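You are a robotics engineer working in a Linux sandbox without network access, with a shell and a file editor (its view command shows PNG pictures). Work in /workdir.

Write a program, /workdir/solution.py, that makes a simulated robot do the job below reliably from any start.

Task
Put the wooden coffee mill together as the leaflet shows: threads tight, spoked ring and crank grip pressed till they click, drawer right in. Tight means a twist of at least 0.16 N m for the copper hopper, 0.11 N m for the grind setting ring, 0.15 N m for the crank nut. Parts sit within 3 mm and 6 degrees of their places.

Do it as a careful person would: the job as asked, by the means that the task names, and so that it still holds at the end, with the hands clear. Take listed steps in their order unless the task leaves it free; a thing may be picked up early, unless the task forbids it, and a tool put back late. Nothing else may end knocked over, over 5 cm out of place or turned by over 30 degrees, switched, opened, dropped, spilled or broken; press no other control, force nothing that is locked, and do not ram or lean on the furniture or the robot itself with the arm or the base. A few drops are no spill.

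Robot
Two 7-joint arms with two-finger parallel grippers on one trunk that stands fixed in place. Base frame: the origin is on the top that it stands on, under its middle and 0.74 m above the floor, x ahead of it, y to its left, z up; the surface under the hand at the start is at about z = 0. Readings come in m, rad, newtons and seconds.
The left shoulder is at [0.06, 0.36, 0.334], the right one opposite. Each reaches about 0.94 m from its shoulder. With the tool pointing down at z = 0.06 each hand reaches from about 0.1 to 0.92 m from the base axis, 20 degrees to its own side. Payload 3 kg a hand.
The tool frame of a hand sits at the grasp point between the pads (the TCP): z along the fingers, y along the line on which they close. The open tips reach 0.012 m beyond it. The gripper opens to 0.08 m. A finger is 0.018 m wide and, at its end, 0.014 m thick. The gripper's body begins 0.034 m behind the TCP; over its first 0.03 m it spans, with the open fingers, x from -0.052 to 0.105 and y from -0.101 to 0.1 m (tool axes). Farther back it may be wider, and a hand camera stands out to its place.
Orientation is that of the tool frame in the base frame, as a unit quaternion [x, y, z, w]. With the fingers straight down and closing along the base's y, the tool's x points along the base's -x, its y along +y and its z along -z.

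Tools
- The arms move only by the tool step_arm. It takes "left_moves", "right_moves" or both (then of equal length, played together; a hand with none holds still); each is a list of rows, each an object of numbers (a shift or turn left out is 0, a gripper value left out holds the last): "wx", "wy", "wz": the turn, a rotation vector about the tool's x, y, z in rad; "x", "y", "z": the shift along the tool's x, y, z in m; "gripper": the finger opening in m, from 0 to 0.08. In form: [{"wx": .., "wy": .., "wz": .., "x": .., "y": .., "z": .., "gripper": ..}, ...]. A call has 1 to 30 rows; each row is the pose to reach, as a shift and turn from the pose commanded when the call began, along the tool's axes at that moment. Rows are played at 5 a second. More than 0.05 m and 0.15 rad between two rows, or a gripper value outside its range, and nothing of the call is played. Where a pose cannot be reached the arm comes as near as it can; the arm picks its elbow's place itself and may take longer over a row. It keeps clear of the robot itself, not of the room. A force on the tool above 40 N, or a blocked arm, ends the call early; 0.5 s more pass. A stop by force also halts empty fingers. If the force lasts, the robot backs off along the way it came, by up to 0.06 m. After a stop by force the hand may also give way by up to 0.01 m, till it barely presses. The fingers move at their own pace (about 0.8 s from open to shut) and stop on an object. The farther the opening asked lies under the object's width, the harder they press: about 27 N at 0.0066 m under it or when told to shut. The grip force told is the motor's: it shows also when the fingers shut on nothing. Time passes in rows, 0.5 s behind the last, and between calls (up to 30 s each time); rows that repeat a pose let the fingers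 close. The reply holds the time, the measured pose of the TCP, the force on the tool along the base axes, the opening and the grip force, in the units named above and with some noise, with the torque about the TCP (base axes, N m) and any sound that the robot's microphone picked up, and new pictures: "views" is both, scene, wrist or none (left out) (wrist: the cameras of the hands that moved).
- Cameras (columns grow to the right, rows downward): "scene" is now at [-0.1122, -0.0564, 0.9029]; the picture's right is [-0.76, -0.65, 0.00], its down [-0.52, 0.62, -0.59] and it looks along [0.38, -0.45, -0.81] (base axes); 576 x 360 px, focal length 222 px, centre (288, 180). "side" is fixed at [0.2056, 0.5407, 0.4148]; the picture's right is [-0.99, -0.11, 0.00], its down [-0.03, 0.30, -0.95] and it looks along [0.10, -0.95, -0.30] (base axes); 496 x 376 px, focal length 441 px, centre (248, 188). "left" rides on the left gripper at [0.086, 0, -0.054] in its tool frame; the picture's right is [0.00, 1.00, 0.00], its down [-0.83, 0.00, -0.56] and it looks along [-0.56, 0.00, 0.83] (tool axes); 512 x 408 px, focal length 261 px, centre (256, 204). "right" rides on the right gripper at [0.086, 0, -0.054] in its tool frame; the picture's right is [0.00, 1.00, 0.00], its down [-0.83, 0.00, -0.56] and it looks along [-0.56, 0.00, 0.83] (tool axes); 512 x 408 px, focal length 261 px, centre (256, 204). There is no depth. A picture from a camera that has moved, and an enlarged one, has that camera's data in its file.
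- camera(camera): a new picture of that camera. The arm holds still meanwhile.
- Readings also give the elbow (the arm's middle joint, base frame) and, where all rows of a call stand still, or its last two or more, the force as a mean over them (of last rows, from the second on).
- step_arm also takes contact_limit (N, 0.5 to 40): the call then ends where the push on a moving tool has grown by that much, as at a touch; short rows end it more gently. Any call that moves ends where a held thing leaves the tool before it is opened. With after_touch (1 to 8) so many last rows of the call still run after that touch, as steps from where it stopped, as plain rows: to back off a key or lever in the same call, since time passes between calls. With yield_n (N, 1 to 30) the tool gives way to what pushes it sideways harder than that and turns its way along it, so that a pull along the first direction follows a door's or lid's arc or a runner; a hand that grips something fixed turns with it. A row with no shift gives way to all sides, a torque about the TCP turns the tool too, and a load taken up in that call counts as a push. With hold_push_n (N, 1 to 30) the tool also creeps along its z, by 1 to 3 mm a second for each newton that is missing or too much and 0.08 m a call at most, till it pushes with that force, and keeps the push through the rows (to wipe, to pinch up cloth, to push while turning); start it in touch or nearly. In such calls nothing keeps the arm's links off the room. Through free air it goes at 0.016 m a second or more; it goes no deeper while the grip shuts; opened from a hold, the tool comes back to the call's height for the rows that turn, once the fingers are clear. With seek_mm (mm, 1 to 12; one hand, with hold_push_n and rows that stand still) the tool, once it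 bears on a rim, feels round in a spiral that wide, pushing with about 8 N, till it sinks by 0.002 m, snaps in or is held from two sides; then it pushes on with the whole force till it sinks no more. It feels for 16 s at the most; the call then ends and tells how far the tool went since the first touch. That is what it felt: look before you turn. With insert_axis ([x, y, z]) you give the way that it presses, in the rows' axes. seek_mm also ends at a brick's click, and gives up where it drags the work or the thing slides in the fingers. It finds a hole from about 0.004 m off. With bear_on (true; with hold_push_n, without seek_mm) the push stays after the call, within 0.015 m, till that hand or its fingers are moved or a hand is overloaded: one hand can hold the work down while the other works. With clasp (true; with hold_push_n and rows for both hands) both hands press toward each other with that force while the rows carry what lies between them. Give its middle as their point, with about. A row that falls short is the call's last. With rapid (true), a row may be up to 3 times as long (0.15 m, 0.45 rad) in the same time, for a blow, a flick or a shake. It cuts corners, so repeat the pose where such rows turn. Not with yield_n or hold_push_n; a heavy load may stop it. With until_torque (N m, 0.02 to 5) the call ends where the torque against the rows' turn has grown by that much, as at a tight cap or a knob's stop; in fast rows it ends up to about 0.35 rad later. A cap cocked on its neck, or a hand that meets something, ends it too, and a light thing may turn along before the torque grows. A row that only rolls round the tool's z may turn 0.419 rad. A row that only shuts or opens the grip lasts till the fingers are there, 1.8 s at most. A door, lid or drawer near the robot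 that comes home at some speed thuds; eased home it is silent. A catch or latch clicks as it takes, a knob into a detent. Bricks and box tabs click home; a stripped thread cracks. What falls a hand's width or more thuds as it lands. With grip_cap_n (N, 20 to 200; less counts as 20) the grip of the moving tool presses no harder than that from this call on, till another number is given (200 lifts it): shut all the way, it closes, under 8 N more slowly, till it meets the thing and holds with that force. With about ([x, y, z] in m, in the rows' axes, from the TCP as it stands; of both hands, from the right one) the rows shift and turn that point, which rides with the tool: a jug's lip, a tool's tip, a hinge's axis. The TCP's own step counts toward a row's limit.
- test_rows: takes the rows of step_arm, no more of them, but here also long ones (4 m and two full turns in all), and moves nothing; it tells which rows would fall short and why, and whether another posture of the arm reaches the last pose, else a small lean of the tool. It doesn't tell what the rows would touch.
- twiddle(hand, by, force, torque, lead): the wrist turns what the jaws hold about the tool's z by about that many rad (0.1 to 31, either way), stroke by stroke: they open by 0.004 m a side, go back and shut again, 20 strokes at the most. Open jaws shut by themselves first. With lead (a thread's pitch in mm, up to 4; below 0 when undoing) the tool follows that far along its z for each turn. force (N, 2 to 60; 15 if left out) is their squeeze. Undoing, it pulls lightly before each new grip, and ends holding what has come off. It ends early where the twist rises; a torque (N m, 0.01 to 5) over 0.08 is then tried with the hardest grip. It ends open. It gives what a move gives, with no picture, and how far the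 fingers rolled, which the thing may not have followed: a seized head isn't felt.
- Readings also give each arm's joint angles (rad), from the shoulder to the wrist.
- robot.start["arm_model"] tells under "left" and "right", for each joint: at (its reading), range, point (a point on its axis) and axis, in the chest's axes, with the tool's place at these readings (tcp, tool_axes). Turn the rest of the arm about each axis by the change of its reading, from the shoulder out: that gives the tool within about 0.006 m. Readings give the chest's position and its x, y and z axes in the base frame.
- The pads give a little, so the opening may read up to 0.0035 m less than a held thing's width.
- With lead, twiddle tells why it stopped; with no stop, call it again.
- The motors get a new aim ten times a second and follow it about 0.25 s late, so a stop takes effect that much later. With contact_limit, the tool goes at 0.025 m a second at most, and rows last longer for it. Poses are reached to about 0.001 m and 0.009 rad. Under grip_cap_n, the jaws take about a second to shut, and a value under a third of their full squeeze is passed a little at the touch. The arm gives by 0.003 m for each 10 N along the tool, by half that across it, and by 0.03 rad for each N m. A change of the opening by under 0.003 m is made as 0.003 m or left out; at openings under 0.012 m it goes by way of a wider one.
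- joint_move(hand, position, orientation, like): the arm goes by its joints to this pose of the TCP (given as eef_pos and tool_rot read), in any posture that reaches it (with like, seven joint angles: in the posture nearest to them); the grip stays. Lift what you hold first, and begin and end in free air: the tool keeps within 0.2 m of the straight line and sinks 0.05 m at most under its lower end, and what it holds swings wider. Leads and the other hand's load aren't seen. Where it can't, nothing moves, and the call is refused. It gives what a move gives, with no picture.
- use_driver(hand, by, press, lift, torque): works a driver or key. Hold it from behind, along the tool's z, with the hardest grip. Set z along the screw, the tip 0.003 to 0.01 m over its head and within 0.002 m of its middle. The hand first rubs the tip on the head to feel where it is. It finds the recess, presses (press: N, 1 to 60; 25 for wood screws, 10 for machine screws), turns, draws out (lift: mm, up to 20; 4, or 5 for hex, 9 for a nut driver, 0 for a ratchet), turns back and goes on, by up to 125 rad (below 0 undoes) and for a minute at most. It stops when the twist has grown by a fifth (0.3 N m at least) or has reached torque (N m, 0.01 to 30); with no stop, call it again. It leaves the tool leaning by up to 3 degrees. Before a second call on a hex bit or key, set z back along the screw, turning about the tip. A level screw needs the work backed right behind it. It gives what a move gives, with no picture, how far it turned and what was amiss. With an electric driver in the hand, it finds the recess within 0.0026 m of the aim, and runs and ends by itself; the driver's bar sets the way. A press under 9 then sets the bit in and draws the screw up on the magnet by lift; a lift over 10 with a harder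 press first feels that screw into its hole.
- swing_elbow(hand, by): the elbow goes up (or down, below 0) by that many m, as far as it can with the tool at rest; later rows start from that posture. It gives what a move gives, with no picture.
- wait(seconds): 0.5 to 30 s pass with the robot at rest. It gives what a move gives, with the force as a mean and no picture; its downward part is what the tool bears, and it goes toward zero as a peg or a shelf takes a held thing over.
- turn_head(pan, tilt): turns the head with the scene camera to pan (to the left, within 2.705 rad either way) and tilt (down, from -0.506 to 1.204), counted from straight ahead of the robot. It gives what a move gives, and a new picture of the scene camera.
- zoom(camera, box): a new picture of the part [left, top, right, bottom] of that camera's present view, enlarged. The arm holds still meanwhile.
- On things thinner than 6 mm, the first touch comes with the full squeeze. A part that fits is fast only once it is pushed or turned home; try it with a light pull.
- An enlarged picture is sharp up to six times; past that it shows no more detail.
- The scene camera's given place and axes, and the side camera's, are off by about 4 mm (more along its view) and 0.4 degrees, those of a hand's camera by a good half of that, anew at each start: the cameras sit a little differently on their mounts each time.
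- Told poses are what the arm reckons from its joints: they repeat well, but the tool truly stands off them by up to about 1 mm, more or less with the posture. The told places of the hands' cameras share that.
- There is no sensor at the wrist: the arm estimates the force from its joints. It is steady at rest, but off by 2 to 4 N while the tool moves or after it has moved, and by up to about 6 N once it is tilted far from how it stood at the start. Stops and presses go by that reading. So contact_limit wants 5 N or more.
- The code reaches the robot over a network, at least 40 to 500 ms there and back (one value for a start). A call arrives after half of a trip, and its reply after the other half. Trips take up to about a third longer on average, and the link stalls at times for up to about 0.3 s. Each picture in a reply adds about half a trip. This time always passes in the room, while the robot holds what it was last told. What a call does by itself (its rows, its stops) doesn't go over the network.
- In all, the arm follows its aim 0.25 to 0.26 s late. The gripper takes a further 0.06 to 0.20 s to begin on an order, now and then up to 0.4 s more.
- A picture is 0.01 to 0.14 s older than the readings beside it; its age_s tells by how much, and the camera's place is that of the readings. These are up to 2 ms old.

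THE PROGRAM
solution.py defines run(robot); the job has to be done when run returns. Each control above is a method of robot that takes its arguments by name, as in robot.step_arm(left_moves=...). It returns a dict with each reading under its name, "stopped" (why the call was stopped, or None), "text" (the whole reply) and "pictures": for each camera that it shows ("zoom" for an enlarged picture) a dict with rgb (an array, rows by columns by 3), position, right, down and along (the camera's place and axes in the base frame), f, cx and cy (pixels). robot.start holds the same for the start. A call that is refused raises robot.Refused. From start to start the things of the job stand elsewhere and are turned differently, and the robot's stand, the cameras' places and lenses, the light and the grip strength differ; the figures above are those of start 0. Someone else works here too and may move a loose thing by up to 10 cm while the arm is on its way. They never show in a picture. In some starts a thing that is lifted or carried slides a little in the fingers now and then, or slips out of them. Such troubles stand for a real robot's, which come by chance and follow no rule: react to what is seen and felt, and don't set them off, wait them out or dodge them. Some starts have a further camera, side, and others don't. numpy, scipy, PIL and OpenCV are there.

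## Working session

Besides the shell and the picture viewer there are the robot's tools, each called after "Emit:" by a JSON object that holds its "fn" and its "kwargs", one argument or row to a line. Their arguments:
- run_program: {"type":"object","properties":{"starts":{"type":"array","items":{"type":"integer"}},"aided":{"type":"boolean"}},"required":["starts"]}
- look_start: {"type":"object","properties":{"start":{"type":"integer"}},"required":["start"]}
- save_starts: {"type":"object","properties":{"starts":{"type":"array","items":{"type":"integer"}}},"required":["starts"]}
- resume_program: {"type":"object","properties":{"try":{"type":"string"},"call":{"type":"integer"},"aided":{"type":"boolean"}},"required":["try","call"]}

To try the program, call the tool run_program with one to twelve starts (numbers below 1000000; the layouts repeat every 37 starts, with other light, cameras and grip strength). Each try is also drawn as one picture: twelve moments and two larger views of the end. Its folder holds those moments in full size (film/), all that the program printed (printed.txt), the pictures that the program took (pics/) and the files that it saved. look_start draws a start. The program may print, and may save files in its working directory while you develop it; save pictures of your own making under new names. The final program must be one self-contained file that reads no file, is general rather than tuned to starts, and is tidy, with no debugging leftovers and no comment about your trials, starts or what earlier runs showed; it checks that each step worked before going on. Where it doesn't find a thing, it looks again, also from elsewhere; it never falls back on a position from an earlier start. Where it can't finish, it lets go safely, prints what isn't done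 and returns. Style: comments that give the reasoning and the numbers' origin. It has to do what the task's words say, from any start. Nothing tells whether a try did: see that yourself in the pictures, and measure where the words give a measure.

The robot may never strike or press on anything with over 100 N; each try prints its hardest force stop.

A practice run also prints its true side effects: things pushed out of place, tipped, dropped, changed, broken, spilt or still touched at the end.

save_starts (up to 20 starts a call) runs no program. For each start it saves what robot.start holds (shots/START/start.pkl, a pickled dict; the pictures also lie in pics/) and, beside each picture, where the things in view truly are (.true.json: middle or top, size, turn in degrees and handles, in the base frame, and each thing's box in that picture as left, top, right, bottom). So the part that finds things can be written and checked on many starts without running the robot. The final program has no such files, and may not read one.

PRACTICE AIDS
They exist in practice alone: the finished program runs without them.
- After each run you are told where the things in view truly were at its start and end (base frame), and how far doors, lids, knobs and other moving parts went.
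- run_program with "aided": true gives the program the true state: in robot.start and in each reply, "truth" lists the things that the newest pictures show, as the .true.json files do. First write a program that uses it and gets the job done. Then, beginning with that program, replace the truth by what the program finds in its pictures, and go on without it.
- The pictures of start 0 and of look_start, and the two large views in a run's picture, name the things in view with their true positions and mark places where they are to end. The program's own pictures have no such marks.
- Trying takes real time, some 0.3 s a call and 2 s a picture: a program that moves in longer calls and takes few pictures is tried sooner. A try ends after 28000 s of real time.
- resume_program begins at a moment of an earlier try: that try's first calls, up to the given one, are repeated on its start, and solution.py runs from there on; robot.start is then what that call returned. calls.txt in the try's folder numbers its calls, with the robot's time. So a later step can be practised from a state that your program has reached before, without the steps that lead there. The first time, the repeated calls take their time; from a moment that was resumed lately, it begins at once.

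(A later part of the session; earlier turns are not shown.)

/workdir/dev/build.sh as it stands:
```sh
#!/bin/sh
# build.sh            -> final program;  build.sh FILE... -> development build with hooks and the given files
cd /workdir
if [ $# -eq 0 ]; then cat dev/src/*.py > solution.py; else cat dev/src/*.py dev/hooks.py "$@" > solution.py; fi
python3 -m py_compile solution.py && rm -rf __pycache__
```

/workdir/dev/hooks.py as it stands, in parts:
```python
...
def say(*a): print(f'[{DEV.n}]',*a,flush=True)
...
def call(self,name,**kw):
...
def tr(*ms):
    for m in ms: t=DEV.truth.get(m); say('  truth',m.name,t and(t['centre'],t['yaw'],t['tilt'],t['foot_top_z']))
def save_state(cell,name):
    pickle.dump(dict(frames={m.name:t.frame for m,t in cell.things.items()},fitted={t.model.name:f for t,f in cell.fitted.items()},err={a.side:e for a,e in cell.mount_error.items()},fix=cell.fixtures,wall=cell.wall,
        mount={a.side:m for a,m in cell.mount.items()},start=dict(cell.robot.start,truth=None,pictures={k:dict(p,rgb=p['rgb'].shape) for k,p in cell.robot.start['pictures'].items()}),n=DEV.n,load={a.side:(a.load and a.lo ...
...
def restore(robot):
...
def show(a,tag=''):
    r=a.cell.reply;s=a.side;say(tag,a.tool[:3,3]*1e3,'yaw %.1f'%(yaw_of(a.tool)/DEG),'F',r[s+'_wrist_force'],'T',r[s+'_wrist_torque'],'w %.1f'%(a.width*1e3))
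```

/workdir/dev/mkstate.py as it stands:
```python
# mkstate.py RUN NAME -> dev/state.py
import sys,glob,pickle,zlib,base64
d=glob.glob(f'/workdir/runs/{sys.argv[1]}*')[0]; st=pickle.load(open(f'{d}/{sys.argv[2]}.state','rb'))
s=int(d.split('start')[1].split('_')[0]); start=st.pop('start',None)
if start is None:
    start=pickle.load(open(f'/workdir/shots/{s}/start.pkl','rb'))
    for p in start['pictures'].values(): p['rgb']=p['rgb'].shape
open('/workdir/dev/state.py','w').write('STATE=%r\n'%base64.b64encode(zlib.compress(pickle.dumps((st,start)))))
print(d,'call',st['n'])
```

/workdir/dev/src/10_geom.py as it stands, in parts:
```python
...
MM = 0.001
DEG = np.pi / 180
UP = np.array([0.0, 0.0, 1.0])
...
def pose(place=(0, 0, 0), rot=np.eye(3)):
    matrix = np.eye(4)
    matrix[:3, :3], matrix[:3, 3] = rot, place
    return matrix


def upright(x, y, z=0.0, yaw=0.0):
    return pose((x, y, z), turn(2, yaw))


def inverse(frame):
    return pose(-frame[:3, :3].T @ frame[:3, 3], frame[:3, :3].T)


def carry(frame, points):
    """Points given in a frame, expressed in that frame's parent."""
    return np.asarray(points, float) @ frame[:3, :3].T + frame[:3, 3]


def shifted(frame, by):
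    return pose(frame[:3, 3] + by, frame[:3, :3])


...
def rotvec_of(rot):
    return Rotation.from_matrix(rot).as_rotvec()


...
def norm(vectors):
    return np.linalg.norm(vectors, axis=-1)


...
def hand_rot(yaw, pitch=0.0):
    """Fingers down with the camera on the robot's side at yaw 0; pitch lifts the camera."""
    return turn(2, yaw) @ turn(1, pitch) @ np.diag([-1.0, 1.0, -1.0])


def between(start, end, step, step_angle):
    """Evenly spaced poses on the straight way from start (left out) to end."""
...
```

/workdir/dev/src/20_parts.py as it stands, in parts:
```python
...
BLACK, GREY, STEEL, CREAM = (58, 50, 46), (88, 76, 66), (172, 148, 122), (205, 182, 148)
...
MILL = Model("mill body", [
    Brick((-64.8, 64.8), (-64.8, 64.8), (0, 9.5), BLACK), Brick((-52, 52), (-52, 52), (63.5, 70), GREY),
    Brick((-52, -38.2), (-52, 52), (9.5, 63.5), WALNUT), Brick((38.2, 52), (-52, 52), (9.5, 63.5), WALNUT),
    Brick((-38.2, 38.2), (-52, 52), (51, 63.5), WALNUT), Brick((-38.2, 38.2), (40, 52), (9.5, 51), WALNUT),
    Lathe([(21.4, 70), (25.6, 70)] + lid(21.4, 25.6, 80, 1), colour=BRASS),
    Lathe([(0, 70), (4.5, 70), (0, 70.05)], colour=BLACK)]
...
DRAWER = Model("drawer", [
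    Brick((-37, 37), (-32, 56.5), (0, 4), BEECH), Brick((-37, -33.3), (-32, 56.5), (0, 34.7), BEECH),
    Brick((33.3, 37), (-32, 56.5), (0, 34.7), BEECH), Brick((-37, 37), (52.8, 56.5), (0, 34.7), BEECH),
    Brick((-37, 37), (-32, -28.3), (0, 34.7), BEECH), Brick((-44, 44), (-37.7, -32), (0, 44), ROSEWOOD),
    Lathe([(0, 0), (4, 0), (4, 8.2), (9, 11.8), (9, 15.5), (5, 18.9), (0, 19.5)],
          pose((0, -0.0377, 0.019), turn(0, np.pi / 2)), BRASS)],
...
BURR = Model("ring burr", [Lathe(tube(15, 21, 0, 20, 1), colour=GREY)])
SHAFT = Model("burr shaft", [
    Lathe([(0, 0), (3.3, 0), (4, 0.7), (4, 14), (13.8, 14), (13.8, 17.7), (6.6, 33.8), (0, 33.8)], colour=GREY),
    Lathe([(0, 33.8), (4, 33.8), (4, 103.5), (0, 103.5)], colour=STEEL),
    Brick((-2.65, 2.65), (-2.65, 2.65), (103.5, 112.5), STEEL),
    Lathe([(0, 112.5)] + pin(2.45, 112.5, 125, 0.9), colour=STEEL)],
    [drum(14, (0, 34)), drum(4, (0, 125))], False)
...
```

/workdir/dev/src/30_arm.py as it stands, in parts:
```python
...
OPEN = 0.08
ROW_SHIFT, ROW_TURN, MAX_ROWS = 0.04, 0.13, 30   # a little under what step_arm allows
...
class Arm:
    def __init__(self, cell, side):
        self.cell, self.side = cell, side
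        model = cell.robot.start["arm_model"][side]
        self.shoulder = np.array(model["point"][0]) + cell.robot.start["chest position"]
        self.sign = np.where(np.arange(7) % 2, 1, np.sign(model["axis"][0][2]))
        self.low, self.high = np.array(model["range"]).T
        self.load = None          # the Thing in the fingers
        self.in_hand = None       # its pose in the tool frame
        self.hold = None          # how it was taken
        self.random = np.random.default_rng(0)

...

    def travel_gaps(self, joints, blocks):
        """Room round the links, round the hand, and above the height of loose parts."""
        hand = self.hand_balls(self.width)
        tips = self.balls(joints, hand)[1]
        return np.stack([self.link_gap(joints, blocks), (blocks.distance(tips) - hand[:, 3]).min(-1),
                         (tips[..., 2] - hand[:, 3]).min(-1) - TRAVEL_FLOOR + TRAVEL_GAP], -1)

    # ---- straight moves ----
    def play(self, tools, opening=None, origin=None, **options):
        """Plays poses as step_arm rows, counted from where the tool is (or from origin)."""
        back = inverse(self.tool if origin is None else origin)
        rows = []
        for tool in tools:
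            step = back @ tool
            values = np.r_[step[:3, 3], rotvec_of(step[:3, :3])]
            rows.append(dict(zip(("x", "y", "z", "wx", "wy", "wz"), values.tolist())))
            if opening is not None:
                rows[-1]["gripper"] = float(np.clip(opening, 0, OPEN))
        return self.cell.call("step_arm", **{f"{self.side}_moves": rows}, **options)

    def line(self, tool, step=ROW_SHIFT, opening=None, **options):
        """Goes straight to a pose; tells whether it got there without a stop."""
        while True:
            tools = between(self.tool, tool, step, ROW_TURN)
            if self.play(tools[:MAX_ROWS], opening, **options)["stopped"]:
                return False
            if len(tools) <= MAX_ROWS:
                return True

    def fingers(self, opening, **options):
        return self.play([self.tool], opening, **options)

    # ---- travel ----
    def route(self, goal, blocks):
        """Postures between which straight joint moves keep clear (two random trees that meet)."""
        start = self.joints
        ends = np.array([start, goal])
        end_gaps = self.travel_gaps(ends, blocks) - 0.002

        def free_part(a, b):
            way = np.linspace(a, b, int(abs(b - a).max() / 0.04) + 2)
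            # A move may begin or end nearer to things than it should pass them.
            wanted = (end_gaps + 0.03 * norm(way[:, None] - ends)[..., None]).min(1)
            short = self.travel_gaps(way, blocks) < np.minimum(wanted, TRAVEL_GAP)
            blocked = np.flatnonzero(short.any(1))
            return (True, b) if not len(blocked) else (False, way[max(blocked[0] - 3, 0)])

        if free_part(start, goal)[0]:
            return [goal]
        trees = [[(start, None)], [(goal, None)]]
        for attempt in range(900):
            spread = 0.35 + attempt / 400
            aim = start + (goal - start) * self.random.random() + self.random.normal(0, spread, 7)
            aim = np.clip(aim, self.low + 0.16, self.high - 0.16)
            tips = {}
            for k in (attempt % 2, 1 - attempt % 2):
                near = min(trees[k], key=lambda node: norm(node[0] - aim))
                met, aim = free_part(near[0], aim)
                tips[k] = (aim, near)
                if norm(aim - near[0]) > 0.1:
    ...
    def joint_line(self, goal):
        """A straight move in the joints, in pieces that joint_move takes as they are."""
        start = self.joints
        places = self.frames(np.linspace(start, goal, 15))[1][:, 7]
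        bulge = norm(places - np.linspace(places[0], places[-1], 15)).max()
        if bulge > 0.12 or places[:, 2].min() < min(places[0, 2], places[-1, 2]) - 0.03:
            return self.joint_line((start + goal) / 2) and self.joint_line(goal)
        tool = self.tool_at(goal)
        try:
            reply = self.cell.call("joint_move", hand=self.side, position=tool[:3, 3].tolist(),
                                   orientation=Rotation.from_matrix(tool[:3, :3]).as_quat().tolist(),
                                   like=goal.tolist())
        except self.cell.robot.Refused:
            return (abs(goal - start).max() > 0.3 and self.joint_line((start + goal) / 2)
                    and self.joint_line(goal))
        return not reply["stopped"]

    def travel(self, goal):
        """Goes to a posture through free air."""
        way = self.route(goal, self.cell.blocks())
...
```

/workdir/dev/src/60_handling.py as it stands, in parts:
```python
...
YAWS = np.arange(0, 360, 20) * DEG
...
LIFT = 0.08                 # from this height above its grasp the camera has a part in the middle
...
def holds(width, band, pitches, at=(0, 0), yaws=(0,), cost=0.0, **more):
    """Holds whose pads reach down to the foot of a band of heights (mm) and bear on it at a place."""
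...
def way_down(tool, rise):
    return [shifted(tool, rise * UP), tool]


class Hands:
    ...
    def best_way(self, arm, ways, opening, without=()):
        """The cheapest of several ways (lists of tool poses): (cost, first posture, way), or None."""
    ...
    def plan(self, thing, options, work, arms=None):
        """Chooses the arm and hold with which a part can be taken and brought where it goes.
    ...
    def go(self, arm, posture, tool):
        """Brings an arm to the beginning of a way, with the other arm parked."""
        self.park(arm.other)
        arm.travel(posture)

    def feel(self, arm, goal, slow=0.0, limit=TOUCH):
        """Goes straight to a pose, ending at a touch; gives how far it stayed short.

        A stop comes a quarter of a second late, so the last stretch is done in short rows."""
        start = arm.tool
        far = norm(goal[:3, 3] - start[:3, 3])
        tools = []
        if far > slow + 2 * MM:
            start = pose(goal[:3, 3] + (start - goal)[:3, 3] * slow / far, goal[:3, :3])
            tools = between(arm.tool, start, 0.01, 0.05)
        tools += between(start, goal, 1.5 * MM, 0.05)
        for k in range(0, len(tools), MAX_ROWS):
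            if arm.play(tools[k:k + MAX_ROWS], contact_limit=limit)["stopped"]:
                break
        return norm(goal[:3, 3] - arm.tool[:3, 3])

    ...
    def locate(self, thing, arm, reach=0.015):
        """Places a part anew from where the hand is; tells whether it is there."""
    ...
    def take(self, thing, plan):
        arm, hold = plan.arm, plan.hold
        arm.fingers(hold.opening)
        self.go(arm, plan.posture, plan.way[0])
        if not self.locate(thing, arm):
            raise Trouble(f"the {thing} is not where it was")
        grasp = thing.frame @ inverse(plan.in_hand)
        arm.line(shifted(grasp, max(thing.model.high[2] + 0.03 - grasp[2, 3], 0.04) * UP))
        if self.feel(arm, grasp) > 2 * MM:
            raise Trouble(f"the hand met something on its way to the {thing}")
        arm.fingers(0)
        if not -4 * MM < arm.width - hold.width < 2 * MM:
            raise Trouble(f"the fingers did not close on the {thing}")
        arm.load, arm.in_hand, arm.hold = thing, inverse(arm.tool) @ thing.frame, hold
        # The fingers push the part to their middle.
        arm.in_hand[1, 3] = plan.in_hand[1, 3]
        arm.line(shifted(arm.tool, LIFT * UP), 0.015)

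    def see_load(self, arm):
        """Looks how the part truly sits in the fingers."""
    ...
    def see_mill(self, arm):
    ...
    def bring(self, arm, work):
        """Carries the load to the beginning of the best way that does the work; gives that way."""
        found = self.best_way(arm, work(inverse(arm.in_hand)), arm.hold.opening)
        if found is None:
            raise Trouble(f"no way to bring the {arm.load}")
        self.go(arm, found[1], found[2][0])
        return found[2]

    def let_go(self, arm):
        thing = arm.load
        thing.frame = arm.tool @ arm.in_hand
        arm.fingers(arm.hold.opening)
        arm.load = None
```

```bash
cd /workdir
python3 - <<'EOF'
s=open('dev/src/30_arm.py').read()
a=s.index("    # ---- straight moves ----"); b=s.index("    # ---- travel ----")
s=s[:a]+'''    # ---- straight moves ----
    def play(self, tools, opening=None, **options):
        """Plays poses as step_arm rows; opening is one value or one for each pose."""
        rows = []
        for tool, gap in zip(tools, np.broadcast_to(opening, len(tools))):
            step = inverse(self.command) @ tool
            values = np.r_[step[:3, 3], rotvec_of(step[:3, :3])].round(6)
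            rows.append(dict(zip(("x", "y", "z", "wx", "wy", "wz"), values.tolist())))
            if gap is not None:
                rows[-1]["gripper"] = float(np.clip(gap, 0, OPEN))
        reply = self.cell.call("step_arm", **{f"{self.side}_moves": rows}, **options)
        self.expect(tools[-1], reply["stopped"])
        return reply

    def expect(self, command, stopped=False):
        """Keeps track of the commanded pose, from which rows count.

        Each move lands up to half a millimetre off at random; counting from the reading
        instead would add the last move's error to the next."""
        error = inverse(command) @ self.tool
        self.command = command.copy()
        if stopped or norm(error[:3, 3]) > 4 * MM:
            self.command[:3, 3] = self.tool[:3, 3]
        if norm(rotvec_of(error[:3, :3])) > 0.02:
            self.command[:3, :3] = self.tool[:3, :3]

    def line(self, tool, step=ROW_SHIFT, opening=None, **options):
        """Goes straight to a pose; tells whether it got there without a stop."""
        tools = between(self.command, tool, step, ROW_TURN)
        return not any(self.play(tools[k:k + MAX_ROWS], opening, **options)["stopped"]
                       for k in range(0, len(tools), MAX_ROWS))

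    def rise(self, height, step=ROW_SHIFT):
        return self.line(shifted(self.command, height * UP), step)

    def fingers(self, opening, **options):
        return self.play([self.command], opening, **options)

    def putting(self, point, place):
        """The command that brings a point of the load to a place without turning the tool.

        The tool's turn is a little off, too, but stays as it is while none is asked for."""
        return pose(place - self.tool[:3, :3] @ carry(self.in_hand, point), self.command[:3, :3])

'''+s[b:]
s=s.replace('''        except self.cell.robot.Refused:
            return (abs(goal - start).max() > 0.3 and self.joint_line((start + goal) / 2)
                    and self.joint_line(goal))
        return not reply["stopped"]''','''        except self.cell.robot.Refused:
            if abs(goal - start).max() > 0.3:
                return self.joint_line((start + goal) / 2) and self.joint_line(goal)
            # Over so short a way the elbow stays near its planned place with rows as well.
            return self.line(tool) and norm(self.tool[:3, 3] - tool[:3, 3]) < 4 * MM
        self.expect(tool, reply["stopped"])
        return not reply["stopped"]''')
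s=s.replace('''        self.load = None  ''','''        self.command = self.tool
        self.load = None  ''')
open('dev/src/30_arm.py','w').write(s)
s=open('dev/src/20_parts.py').read()
s=s.replace("(0, 9.5), BLACK","(0, 9.7), BLACK").replace("(9.5, 63.5)","(10, 63.5)").replace("(51, 63.5)","(48, 63.5)").replace("(9.5, 51)","(10, 48)")
open('dev/src/20_parts.py','w').write(s)
s=open('dev/src/60_handling.py').read()
s=s.replace('''        start = arm.tool
        far''','''        start = arm.command
        far''').replace("tools = between(arm.tool, start, 0.01, 0.05)","tools = between(arm.command, start, 0.01, 0.05)").replace("arm.line(shifted(arm.tool, LIFT * UP), 0.015)","arm.rise(LIFT, 0.015)")
open('dev/src/60_handling.py','w').write(s)
EOF
cat > dev/x4.py <<'EOF'
def run(robot):
    c=restore(robot); h=Hands(c); T=c.things
    try:
        th=T[DRAWER]; seat=pose((0,-.020,.010))
        opts=holds(74,(12,34),(0,15,30),at=(0,-20),yaws=(-90,))+holds(74,(12,34),(0,-15,-30),at=(0,-20),yaws=(90,))
        def work(G):
            m=c.mill.frame
            return [[m@pose((0,-.120,.09))@G,m@pose((0,-.120,.011))@G,m@pose((0,-.060,.011))@G]]
        p=h.plan(th,opts,work); h.take(th,p); a=p.arm; way=h.bring(a,work)
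        a.line(shifted(way[1],.004*UP)); h.see_load(a); h.see_mill(a); tr(DRAWER)
        way=work(inverse(a.in_hand))[0]; a.line(way[1]); tip=(0,.0565,0)
        a.line(a.putting(tip,carry(c.mill.frame,(0,-.058,.011)))); show(a)
        say('short',h.feel(a,a.putting(tip,carry(c.mill.frame,(0,-.044,.011))),.012))
        say('short',h.feel(a,a.putting(tip,carry(c.mill.frame,(0,-.003,.011)))))
        h.let_go(a); a.rise(.08); h.locate(th,a); tr(DRAWER,MILL)
        a.fingers(0)
        ways=[[c.mill.frame@pose(q,hand_rot(y*DEG,pt*DEG)) for q in((0,-.15,.11),(0,-.15,.033),(0,-.084,.033))] for y,pt in((90,-20),(-90,20),(90,0))]
        cost,q,way=h.best_way(a,ways,0,[th]); h.go(a,q,way[0]); a.line(way[1]); say('short',h.feel(a,way[2],.012))
        a.line(shifted(way[1],.06*UP)); th.frame=c.mill.frame@seat; h.locate(th,a); tr(DRAWER,MILL); c.fitted[th]=seat
        save_state(c,'drawer')
        for m,z,opts,rise in((BURR,70,holds(42,(11,19),(0,20,-20,35,-35)),.025),(SHAFT,56,holds(8,(84,104),(0,20,-20)),.05)):
            th=T[m]; seat=pose((0,0,z*MM))
            work=lambda G:[way_down(c.mill.frame@seat@upright(0,0,0,y)@G,rise) for y in(YAWS if m.round else np.arange(4)*np.pi/2)]
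            p=h.plan(th,opts,work); h.take(th,p); a=p.arm; G=inverse(a.in_hand); way=h.bring(a,work); spin=inverse(c.mill.frame@seat)@way[-1]@inverse(G)
            h.see_load(a); h.see_mill(a); tr(m)
            goal=c.mill.frame@seat@spin@inverse(a.in_hand); a.line(shifted(goal,(rise-.005)*UP)); say('short',h.feel(a,a.putting((0,0,0),carry(c.mill.frame,(0,0,z*MM-.003))),.022))
            h.let_go(a); a.rise(.07); th.frame=c.mill.frame@seat; c.fitted[th]=seat; h.locate(th,a) if m.round else h.see_mill(a); tr(m,MILL)
            save_state(c,m.name.replace(' ','_'))
    except Exception: traceback.print_exc(file=__import__('sys').stdout)
    print('.'*1500)
EOF
dev/build.sh dev/state.py dev/x4.py
```

```text
(no output)
```

Emit:
{"fn": "resume_program", "kwargs": {
  "try": "009_start2",
  "call": 15,
  "aided": true
}}

```text
start 2: the program ran to its end; ended at 91 s after 28 calls; force stops 0; side effects: none; picture: runs/012_start2/film.png
truly, at the start (base frame, m): wooden coffee mill middle [0.427, -0.321, 0.04], turned -94.0 degrees; grounds drawer middle [0.208, -0.535, 0.022], turned 137.0 degrees; ring burr middle [0.209, -0.368, 0.01], turned 57.0 degrees; burr shaft middle [0.394, -0.45, 0.066], turned -99.0 degrees; bronze bush middle [0.483, -0.431, 0.012], turned 82.0 degrees; crank spacer middle [0.362, -0.218, 0.004], turned 109.0 degrees; mill crank middle [0.202, -0.235, 0.012], turned 139.0 degrees; copper hopper middle [0.451, -0.189, 0.028], turned -101.0 degrees; spoked bearing ring middle [0.43, -0.06, 0.01], turned 58.0 degrees; grind setting ring middle [0.287, -0.208, 0.01], turned -37.0 degrees; crank nut middle [0.34, -0.065, 0.009], turned -110.0 degrees; crank grip middle [0.248, -0.11, 0.014], turned 8.0 degrees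; leaflet middle [0.622, -0.29, 0.133], turned -89.0 degrees; mesh filter middle [0.44, 0.05, 0.032], turned -90.0 degrees; shaft holder middle [0.389, -0.485, 0.014], turned -99.0 degrees; teal dripper middle [0.31, 0.039, 0.033], turned -90.0 degrees
truly, at the end (base frame, m): wooden coffee mill middle [0.427, -0.321, 0.04], turned -94.0 degrees; grounds drawer middle [0.367, -0.317, 0.032], turned -93.0 degrees; ring burr middle [0.209, -0.368, 0.01], turned 57.0 degrees; burr shaft middle [0.394, -0.45, 0.066], turned -99.0 degrees; bronze bush middle [0.483, -0.431, 0.012], turned 82.0 degrees; crank spacer middle [0.362, -0.218, 0.004], turned 109.0 degrees; mill crank middle [0.202, -0.235, 0.012], turned 139.0 degrees; copper hopper middle [0.451, -0.189, 0.028], turned -101.0 degrees; spoked bearing ring middle [0.43, -0.06, 0.01], turned 58.0 degrees; grind setting ring middle [0.287, -0.208, 0.01], turned -37.0 degrees; crank nut middle [0.34, -0.065, 0.009], turned -110.0 degrees; crank grip middle [0.248, -0.11, 0.014], turned 8.0 degrees; shaft holder middle [0.389, -0.485, 0.014], turned -99.0 degrees; leaflet middle [0.622, -0.29, 0.133], turned -89.0 degrees; walnut post middle [0.475, 0.29, 0.074], turned -90.0 degrees; glass beaker middle [0.4, 0.38, 0.046], turned -90.0 degrees
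ll body 1 at [ 426.34 -319.72   -1.  ] yaw -93.4 tilt 0.0 share 0.93
[34]   truth drawer ([0.308, -0.315, 0.037], -93.0, 0, [0.015, 0.06])
[36]  [ 292.  -311.7   36.1] yaw -3.3 F [0.0, -1.2, -3.6] T [-0.01, -0.16, -0.07] w 73.9
[37] step_arm r {'contact_limit': 7.0} [ 305.8 -312.9   35.7] F [0.4, -1.2, -3.4] T [-0.11, 0.0, 0.0] w 73.9 | 
[37] short 0.0010617080494231307
[38] step_arm r {'contact_limit': 7.0} [ 346.9 -315.5   36.2] F [-1.2, -0.8, -0.6] T [-0.26, -0.21, -0.1] w 73.9 | 
[38] short 0.0009721008600358861
[41]   fit004 drawer 1 at [ 366.27 -316.3     9.35] yaw -93.3 tilt 0.2 share 0.86
[41]   truth drawer ([0.367, -0.317, 0.032], -93.0, 0, [0.01, 0.054])
[41]   truth mill body ([0.427, -0.321, 0.04], -94.0, 0, [0.0, 0.08])
Traceback (most recent call last):
  File "solution.py", line 1331, in run
    cost,q,way=h.best_way(a,ways,0,[th]); h.go(a,q,way[0]); a.line(way[1]); say('short',h.feel(a,way[2],.012))
    ^^^^^^^^^^
TypeError: cannot unpack non-iterable NoneType object
.........................................................................................................................................................................................................................................................................................................................................................................................................................................................................................................................................................................................................................................................................................................................................................................................................................................................................................................................................................................................................................................................................................................................................................................................................................................................................................................................................................................................................................................................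...................................................................................................
```

```bash
cd /workdir; cat $(ls -d runs/* | tail -1)/printed.txt | cut -c1-200 | head -n -1
```

```text
[15] plan drawer ('right', 'cost 6.3 pitch 15') 0.4s
[22]   fit001 drawer 1 at [ 206.76 -534.17   -0.  ] yaw 136.9 tilt 0.0 share 0.78
[24] step_arm r {'contact_limit': 7.0} [ 220.  -519.3   26.3] F [0.6, -1.2, 0.8] T [0.05, 0.08, 0.03] w 80.1 | 
[28] REFUSED joint_move it found no way there; nothing moved
[33]   fit002 drawer 1 at [ 307.87 -313.68   15.35] yaw -93.2 tilt 0.2 share 0.87
[33]   in hand moved [0.54 0.64 0.03] [-0.12 -0.12 -0.48] origin [13.03  0.6  30.78]
[34]   fit003 mill body 1 at [ 426.34 -319.72   -1.  ] yaw -93.4 tilt 0.0 share 0.93
[34]   truth drawer ([0.308, -0.315, 0.037], -93.0, 0, [0.015, 0.06])
[36]  [ 292.  -311.7   36.1] yaw -3.3 F [0.0, -1.2, -3.6] T [-0.01, -0.16, -0.07] w 73.9
[37] step_arm r {'contact_limit': 7.0} [ 305.8 -312.9   35.7] F [0.4, -1.2, -3.4] T [-0.11, 0.0, 0.0] w 73.9 | 
[37] short 0.0010617080494231307
[38] step_arm r {'contact_limit': 7.0} [ 346.9 -315.5   36.2] F [-1.2, -0.8, -0.6] T [-0.26, -0.21, -0.1] w 73.9 | 
[38] short 0.0009721008600358861
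[41]   fit004 drawer 1 at [ 366.27 -316.3     9.35] yaw -93.3 tilt 0.2 share 0.86
[41]   truth drawer ([0.367, -0.317, 0.032], -93.0, 0, [0.01, 0.054])
[41]   truth mill body ([0.427, -0.321, 0.04], -94.0, 0, [0.0, 0.08])
Traceback (most recent call last):
  File "solution.py", line 1331, in run
    cost,q,way=h.best_way(a,ways,0,[th]); h.go(a,q,way[0]); a.line(way[1]); say('short',h.feel(a,way[2],.012))
    ^^^^^^^^^^
TypeError: cannot unpack non-iterable NoneType object
```

```bash
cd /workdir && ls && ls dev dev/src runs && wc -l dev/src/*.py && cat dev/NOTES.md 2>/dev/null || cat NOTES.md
```

```text
NOTES.md
dev
pics
runs
shots
solution.py
start0
stats.py
stats.txt
stats2.py
dev:
build.sh
hooks.py
kin0.py
lay0.png
lay1.png
layouts.py
leaf.png
lib.py
meas.py
mkstate.py
mont.py
o.png
o1.png
o2.png
o3.png
ortho.py
src
state.py
t.py
t2.py
t3.py
tile.py
truth.py
x1.py
x2.py
x3.py
x4.py
x5.py
x_cell.py
x_kin.py
x_lib.py

dev/src:
10_geom.py
15_solids.py
20_parts.py
30_arm.py
40_vision.py
50_cell.py
60_handling.py

runs:
002_start1
004_start1
005_start0
006_start0
007_start19
008_start19
009_start2
010_start2
011_start2
012_start2
  128 dev/src/10_geom.py
  120 dev/src/15_solids.py
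  122 dev/src/20_parts.py
  360 dev/src/30_arm.py
  172 dev/src/40_vision.py
  141 dev/src/50_cell.py
  173 dev/src/60_handling.py
 1216 total
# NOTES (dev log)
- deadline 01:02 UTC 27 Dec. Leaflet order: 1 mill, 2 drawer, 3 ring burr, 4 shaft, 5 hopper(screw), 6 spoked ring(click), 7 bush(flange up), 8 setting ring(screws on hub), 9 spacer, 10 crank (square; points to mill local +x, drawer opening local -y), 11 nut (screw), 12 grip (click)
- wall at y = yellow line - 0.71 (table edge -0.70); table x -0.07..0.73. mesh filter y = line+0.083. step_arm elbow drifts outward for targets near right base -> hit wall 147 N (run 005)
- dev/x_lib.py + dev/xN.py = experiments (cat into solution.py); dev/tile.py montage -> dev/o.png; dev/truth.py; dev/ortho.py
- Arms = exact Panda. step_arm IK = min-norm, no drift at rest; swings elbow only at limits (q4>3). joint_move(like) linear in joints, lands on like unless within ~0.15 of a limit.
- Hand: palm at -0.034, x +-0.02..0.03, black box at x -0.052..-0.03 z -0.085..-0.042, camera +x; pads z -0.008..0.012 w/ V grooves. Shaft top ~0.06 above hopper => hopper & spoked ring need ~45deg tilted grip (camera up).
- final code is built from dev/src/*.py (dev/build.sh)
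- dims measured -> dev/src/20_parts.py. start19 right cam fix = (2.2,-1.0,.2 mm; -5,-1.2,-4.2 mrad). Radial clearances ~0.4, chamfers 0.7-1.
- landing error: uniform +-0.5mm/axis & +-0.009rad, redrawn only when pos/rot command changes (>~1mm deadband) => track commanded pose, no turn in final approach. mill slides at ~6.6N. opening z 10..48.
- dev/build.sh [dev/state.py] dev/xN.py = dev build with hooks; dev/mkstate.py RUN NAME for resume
```

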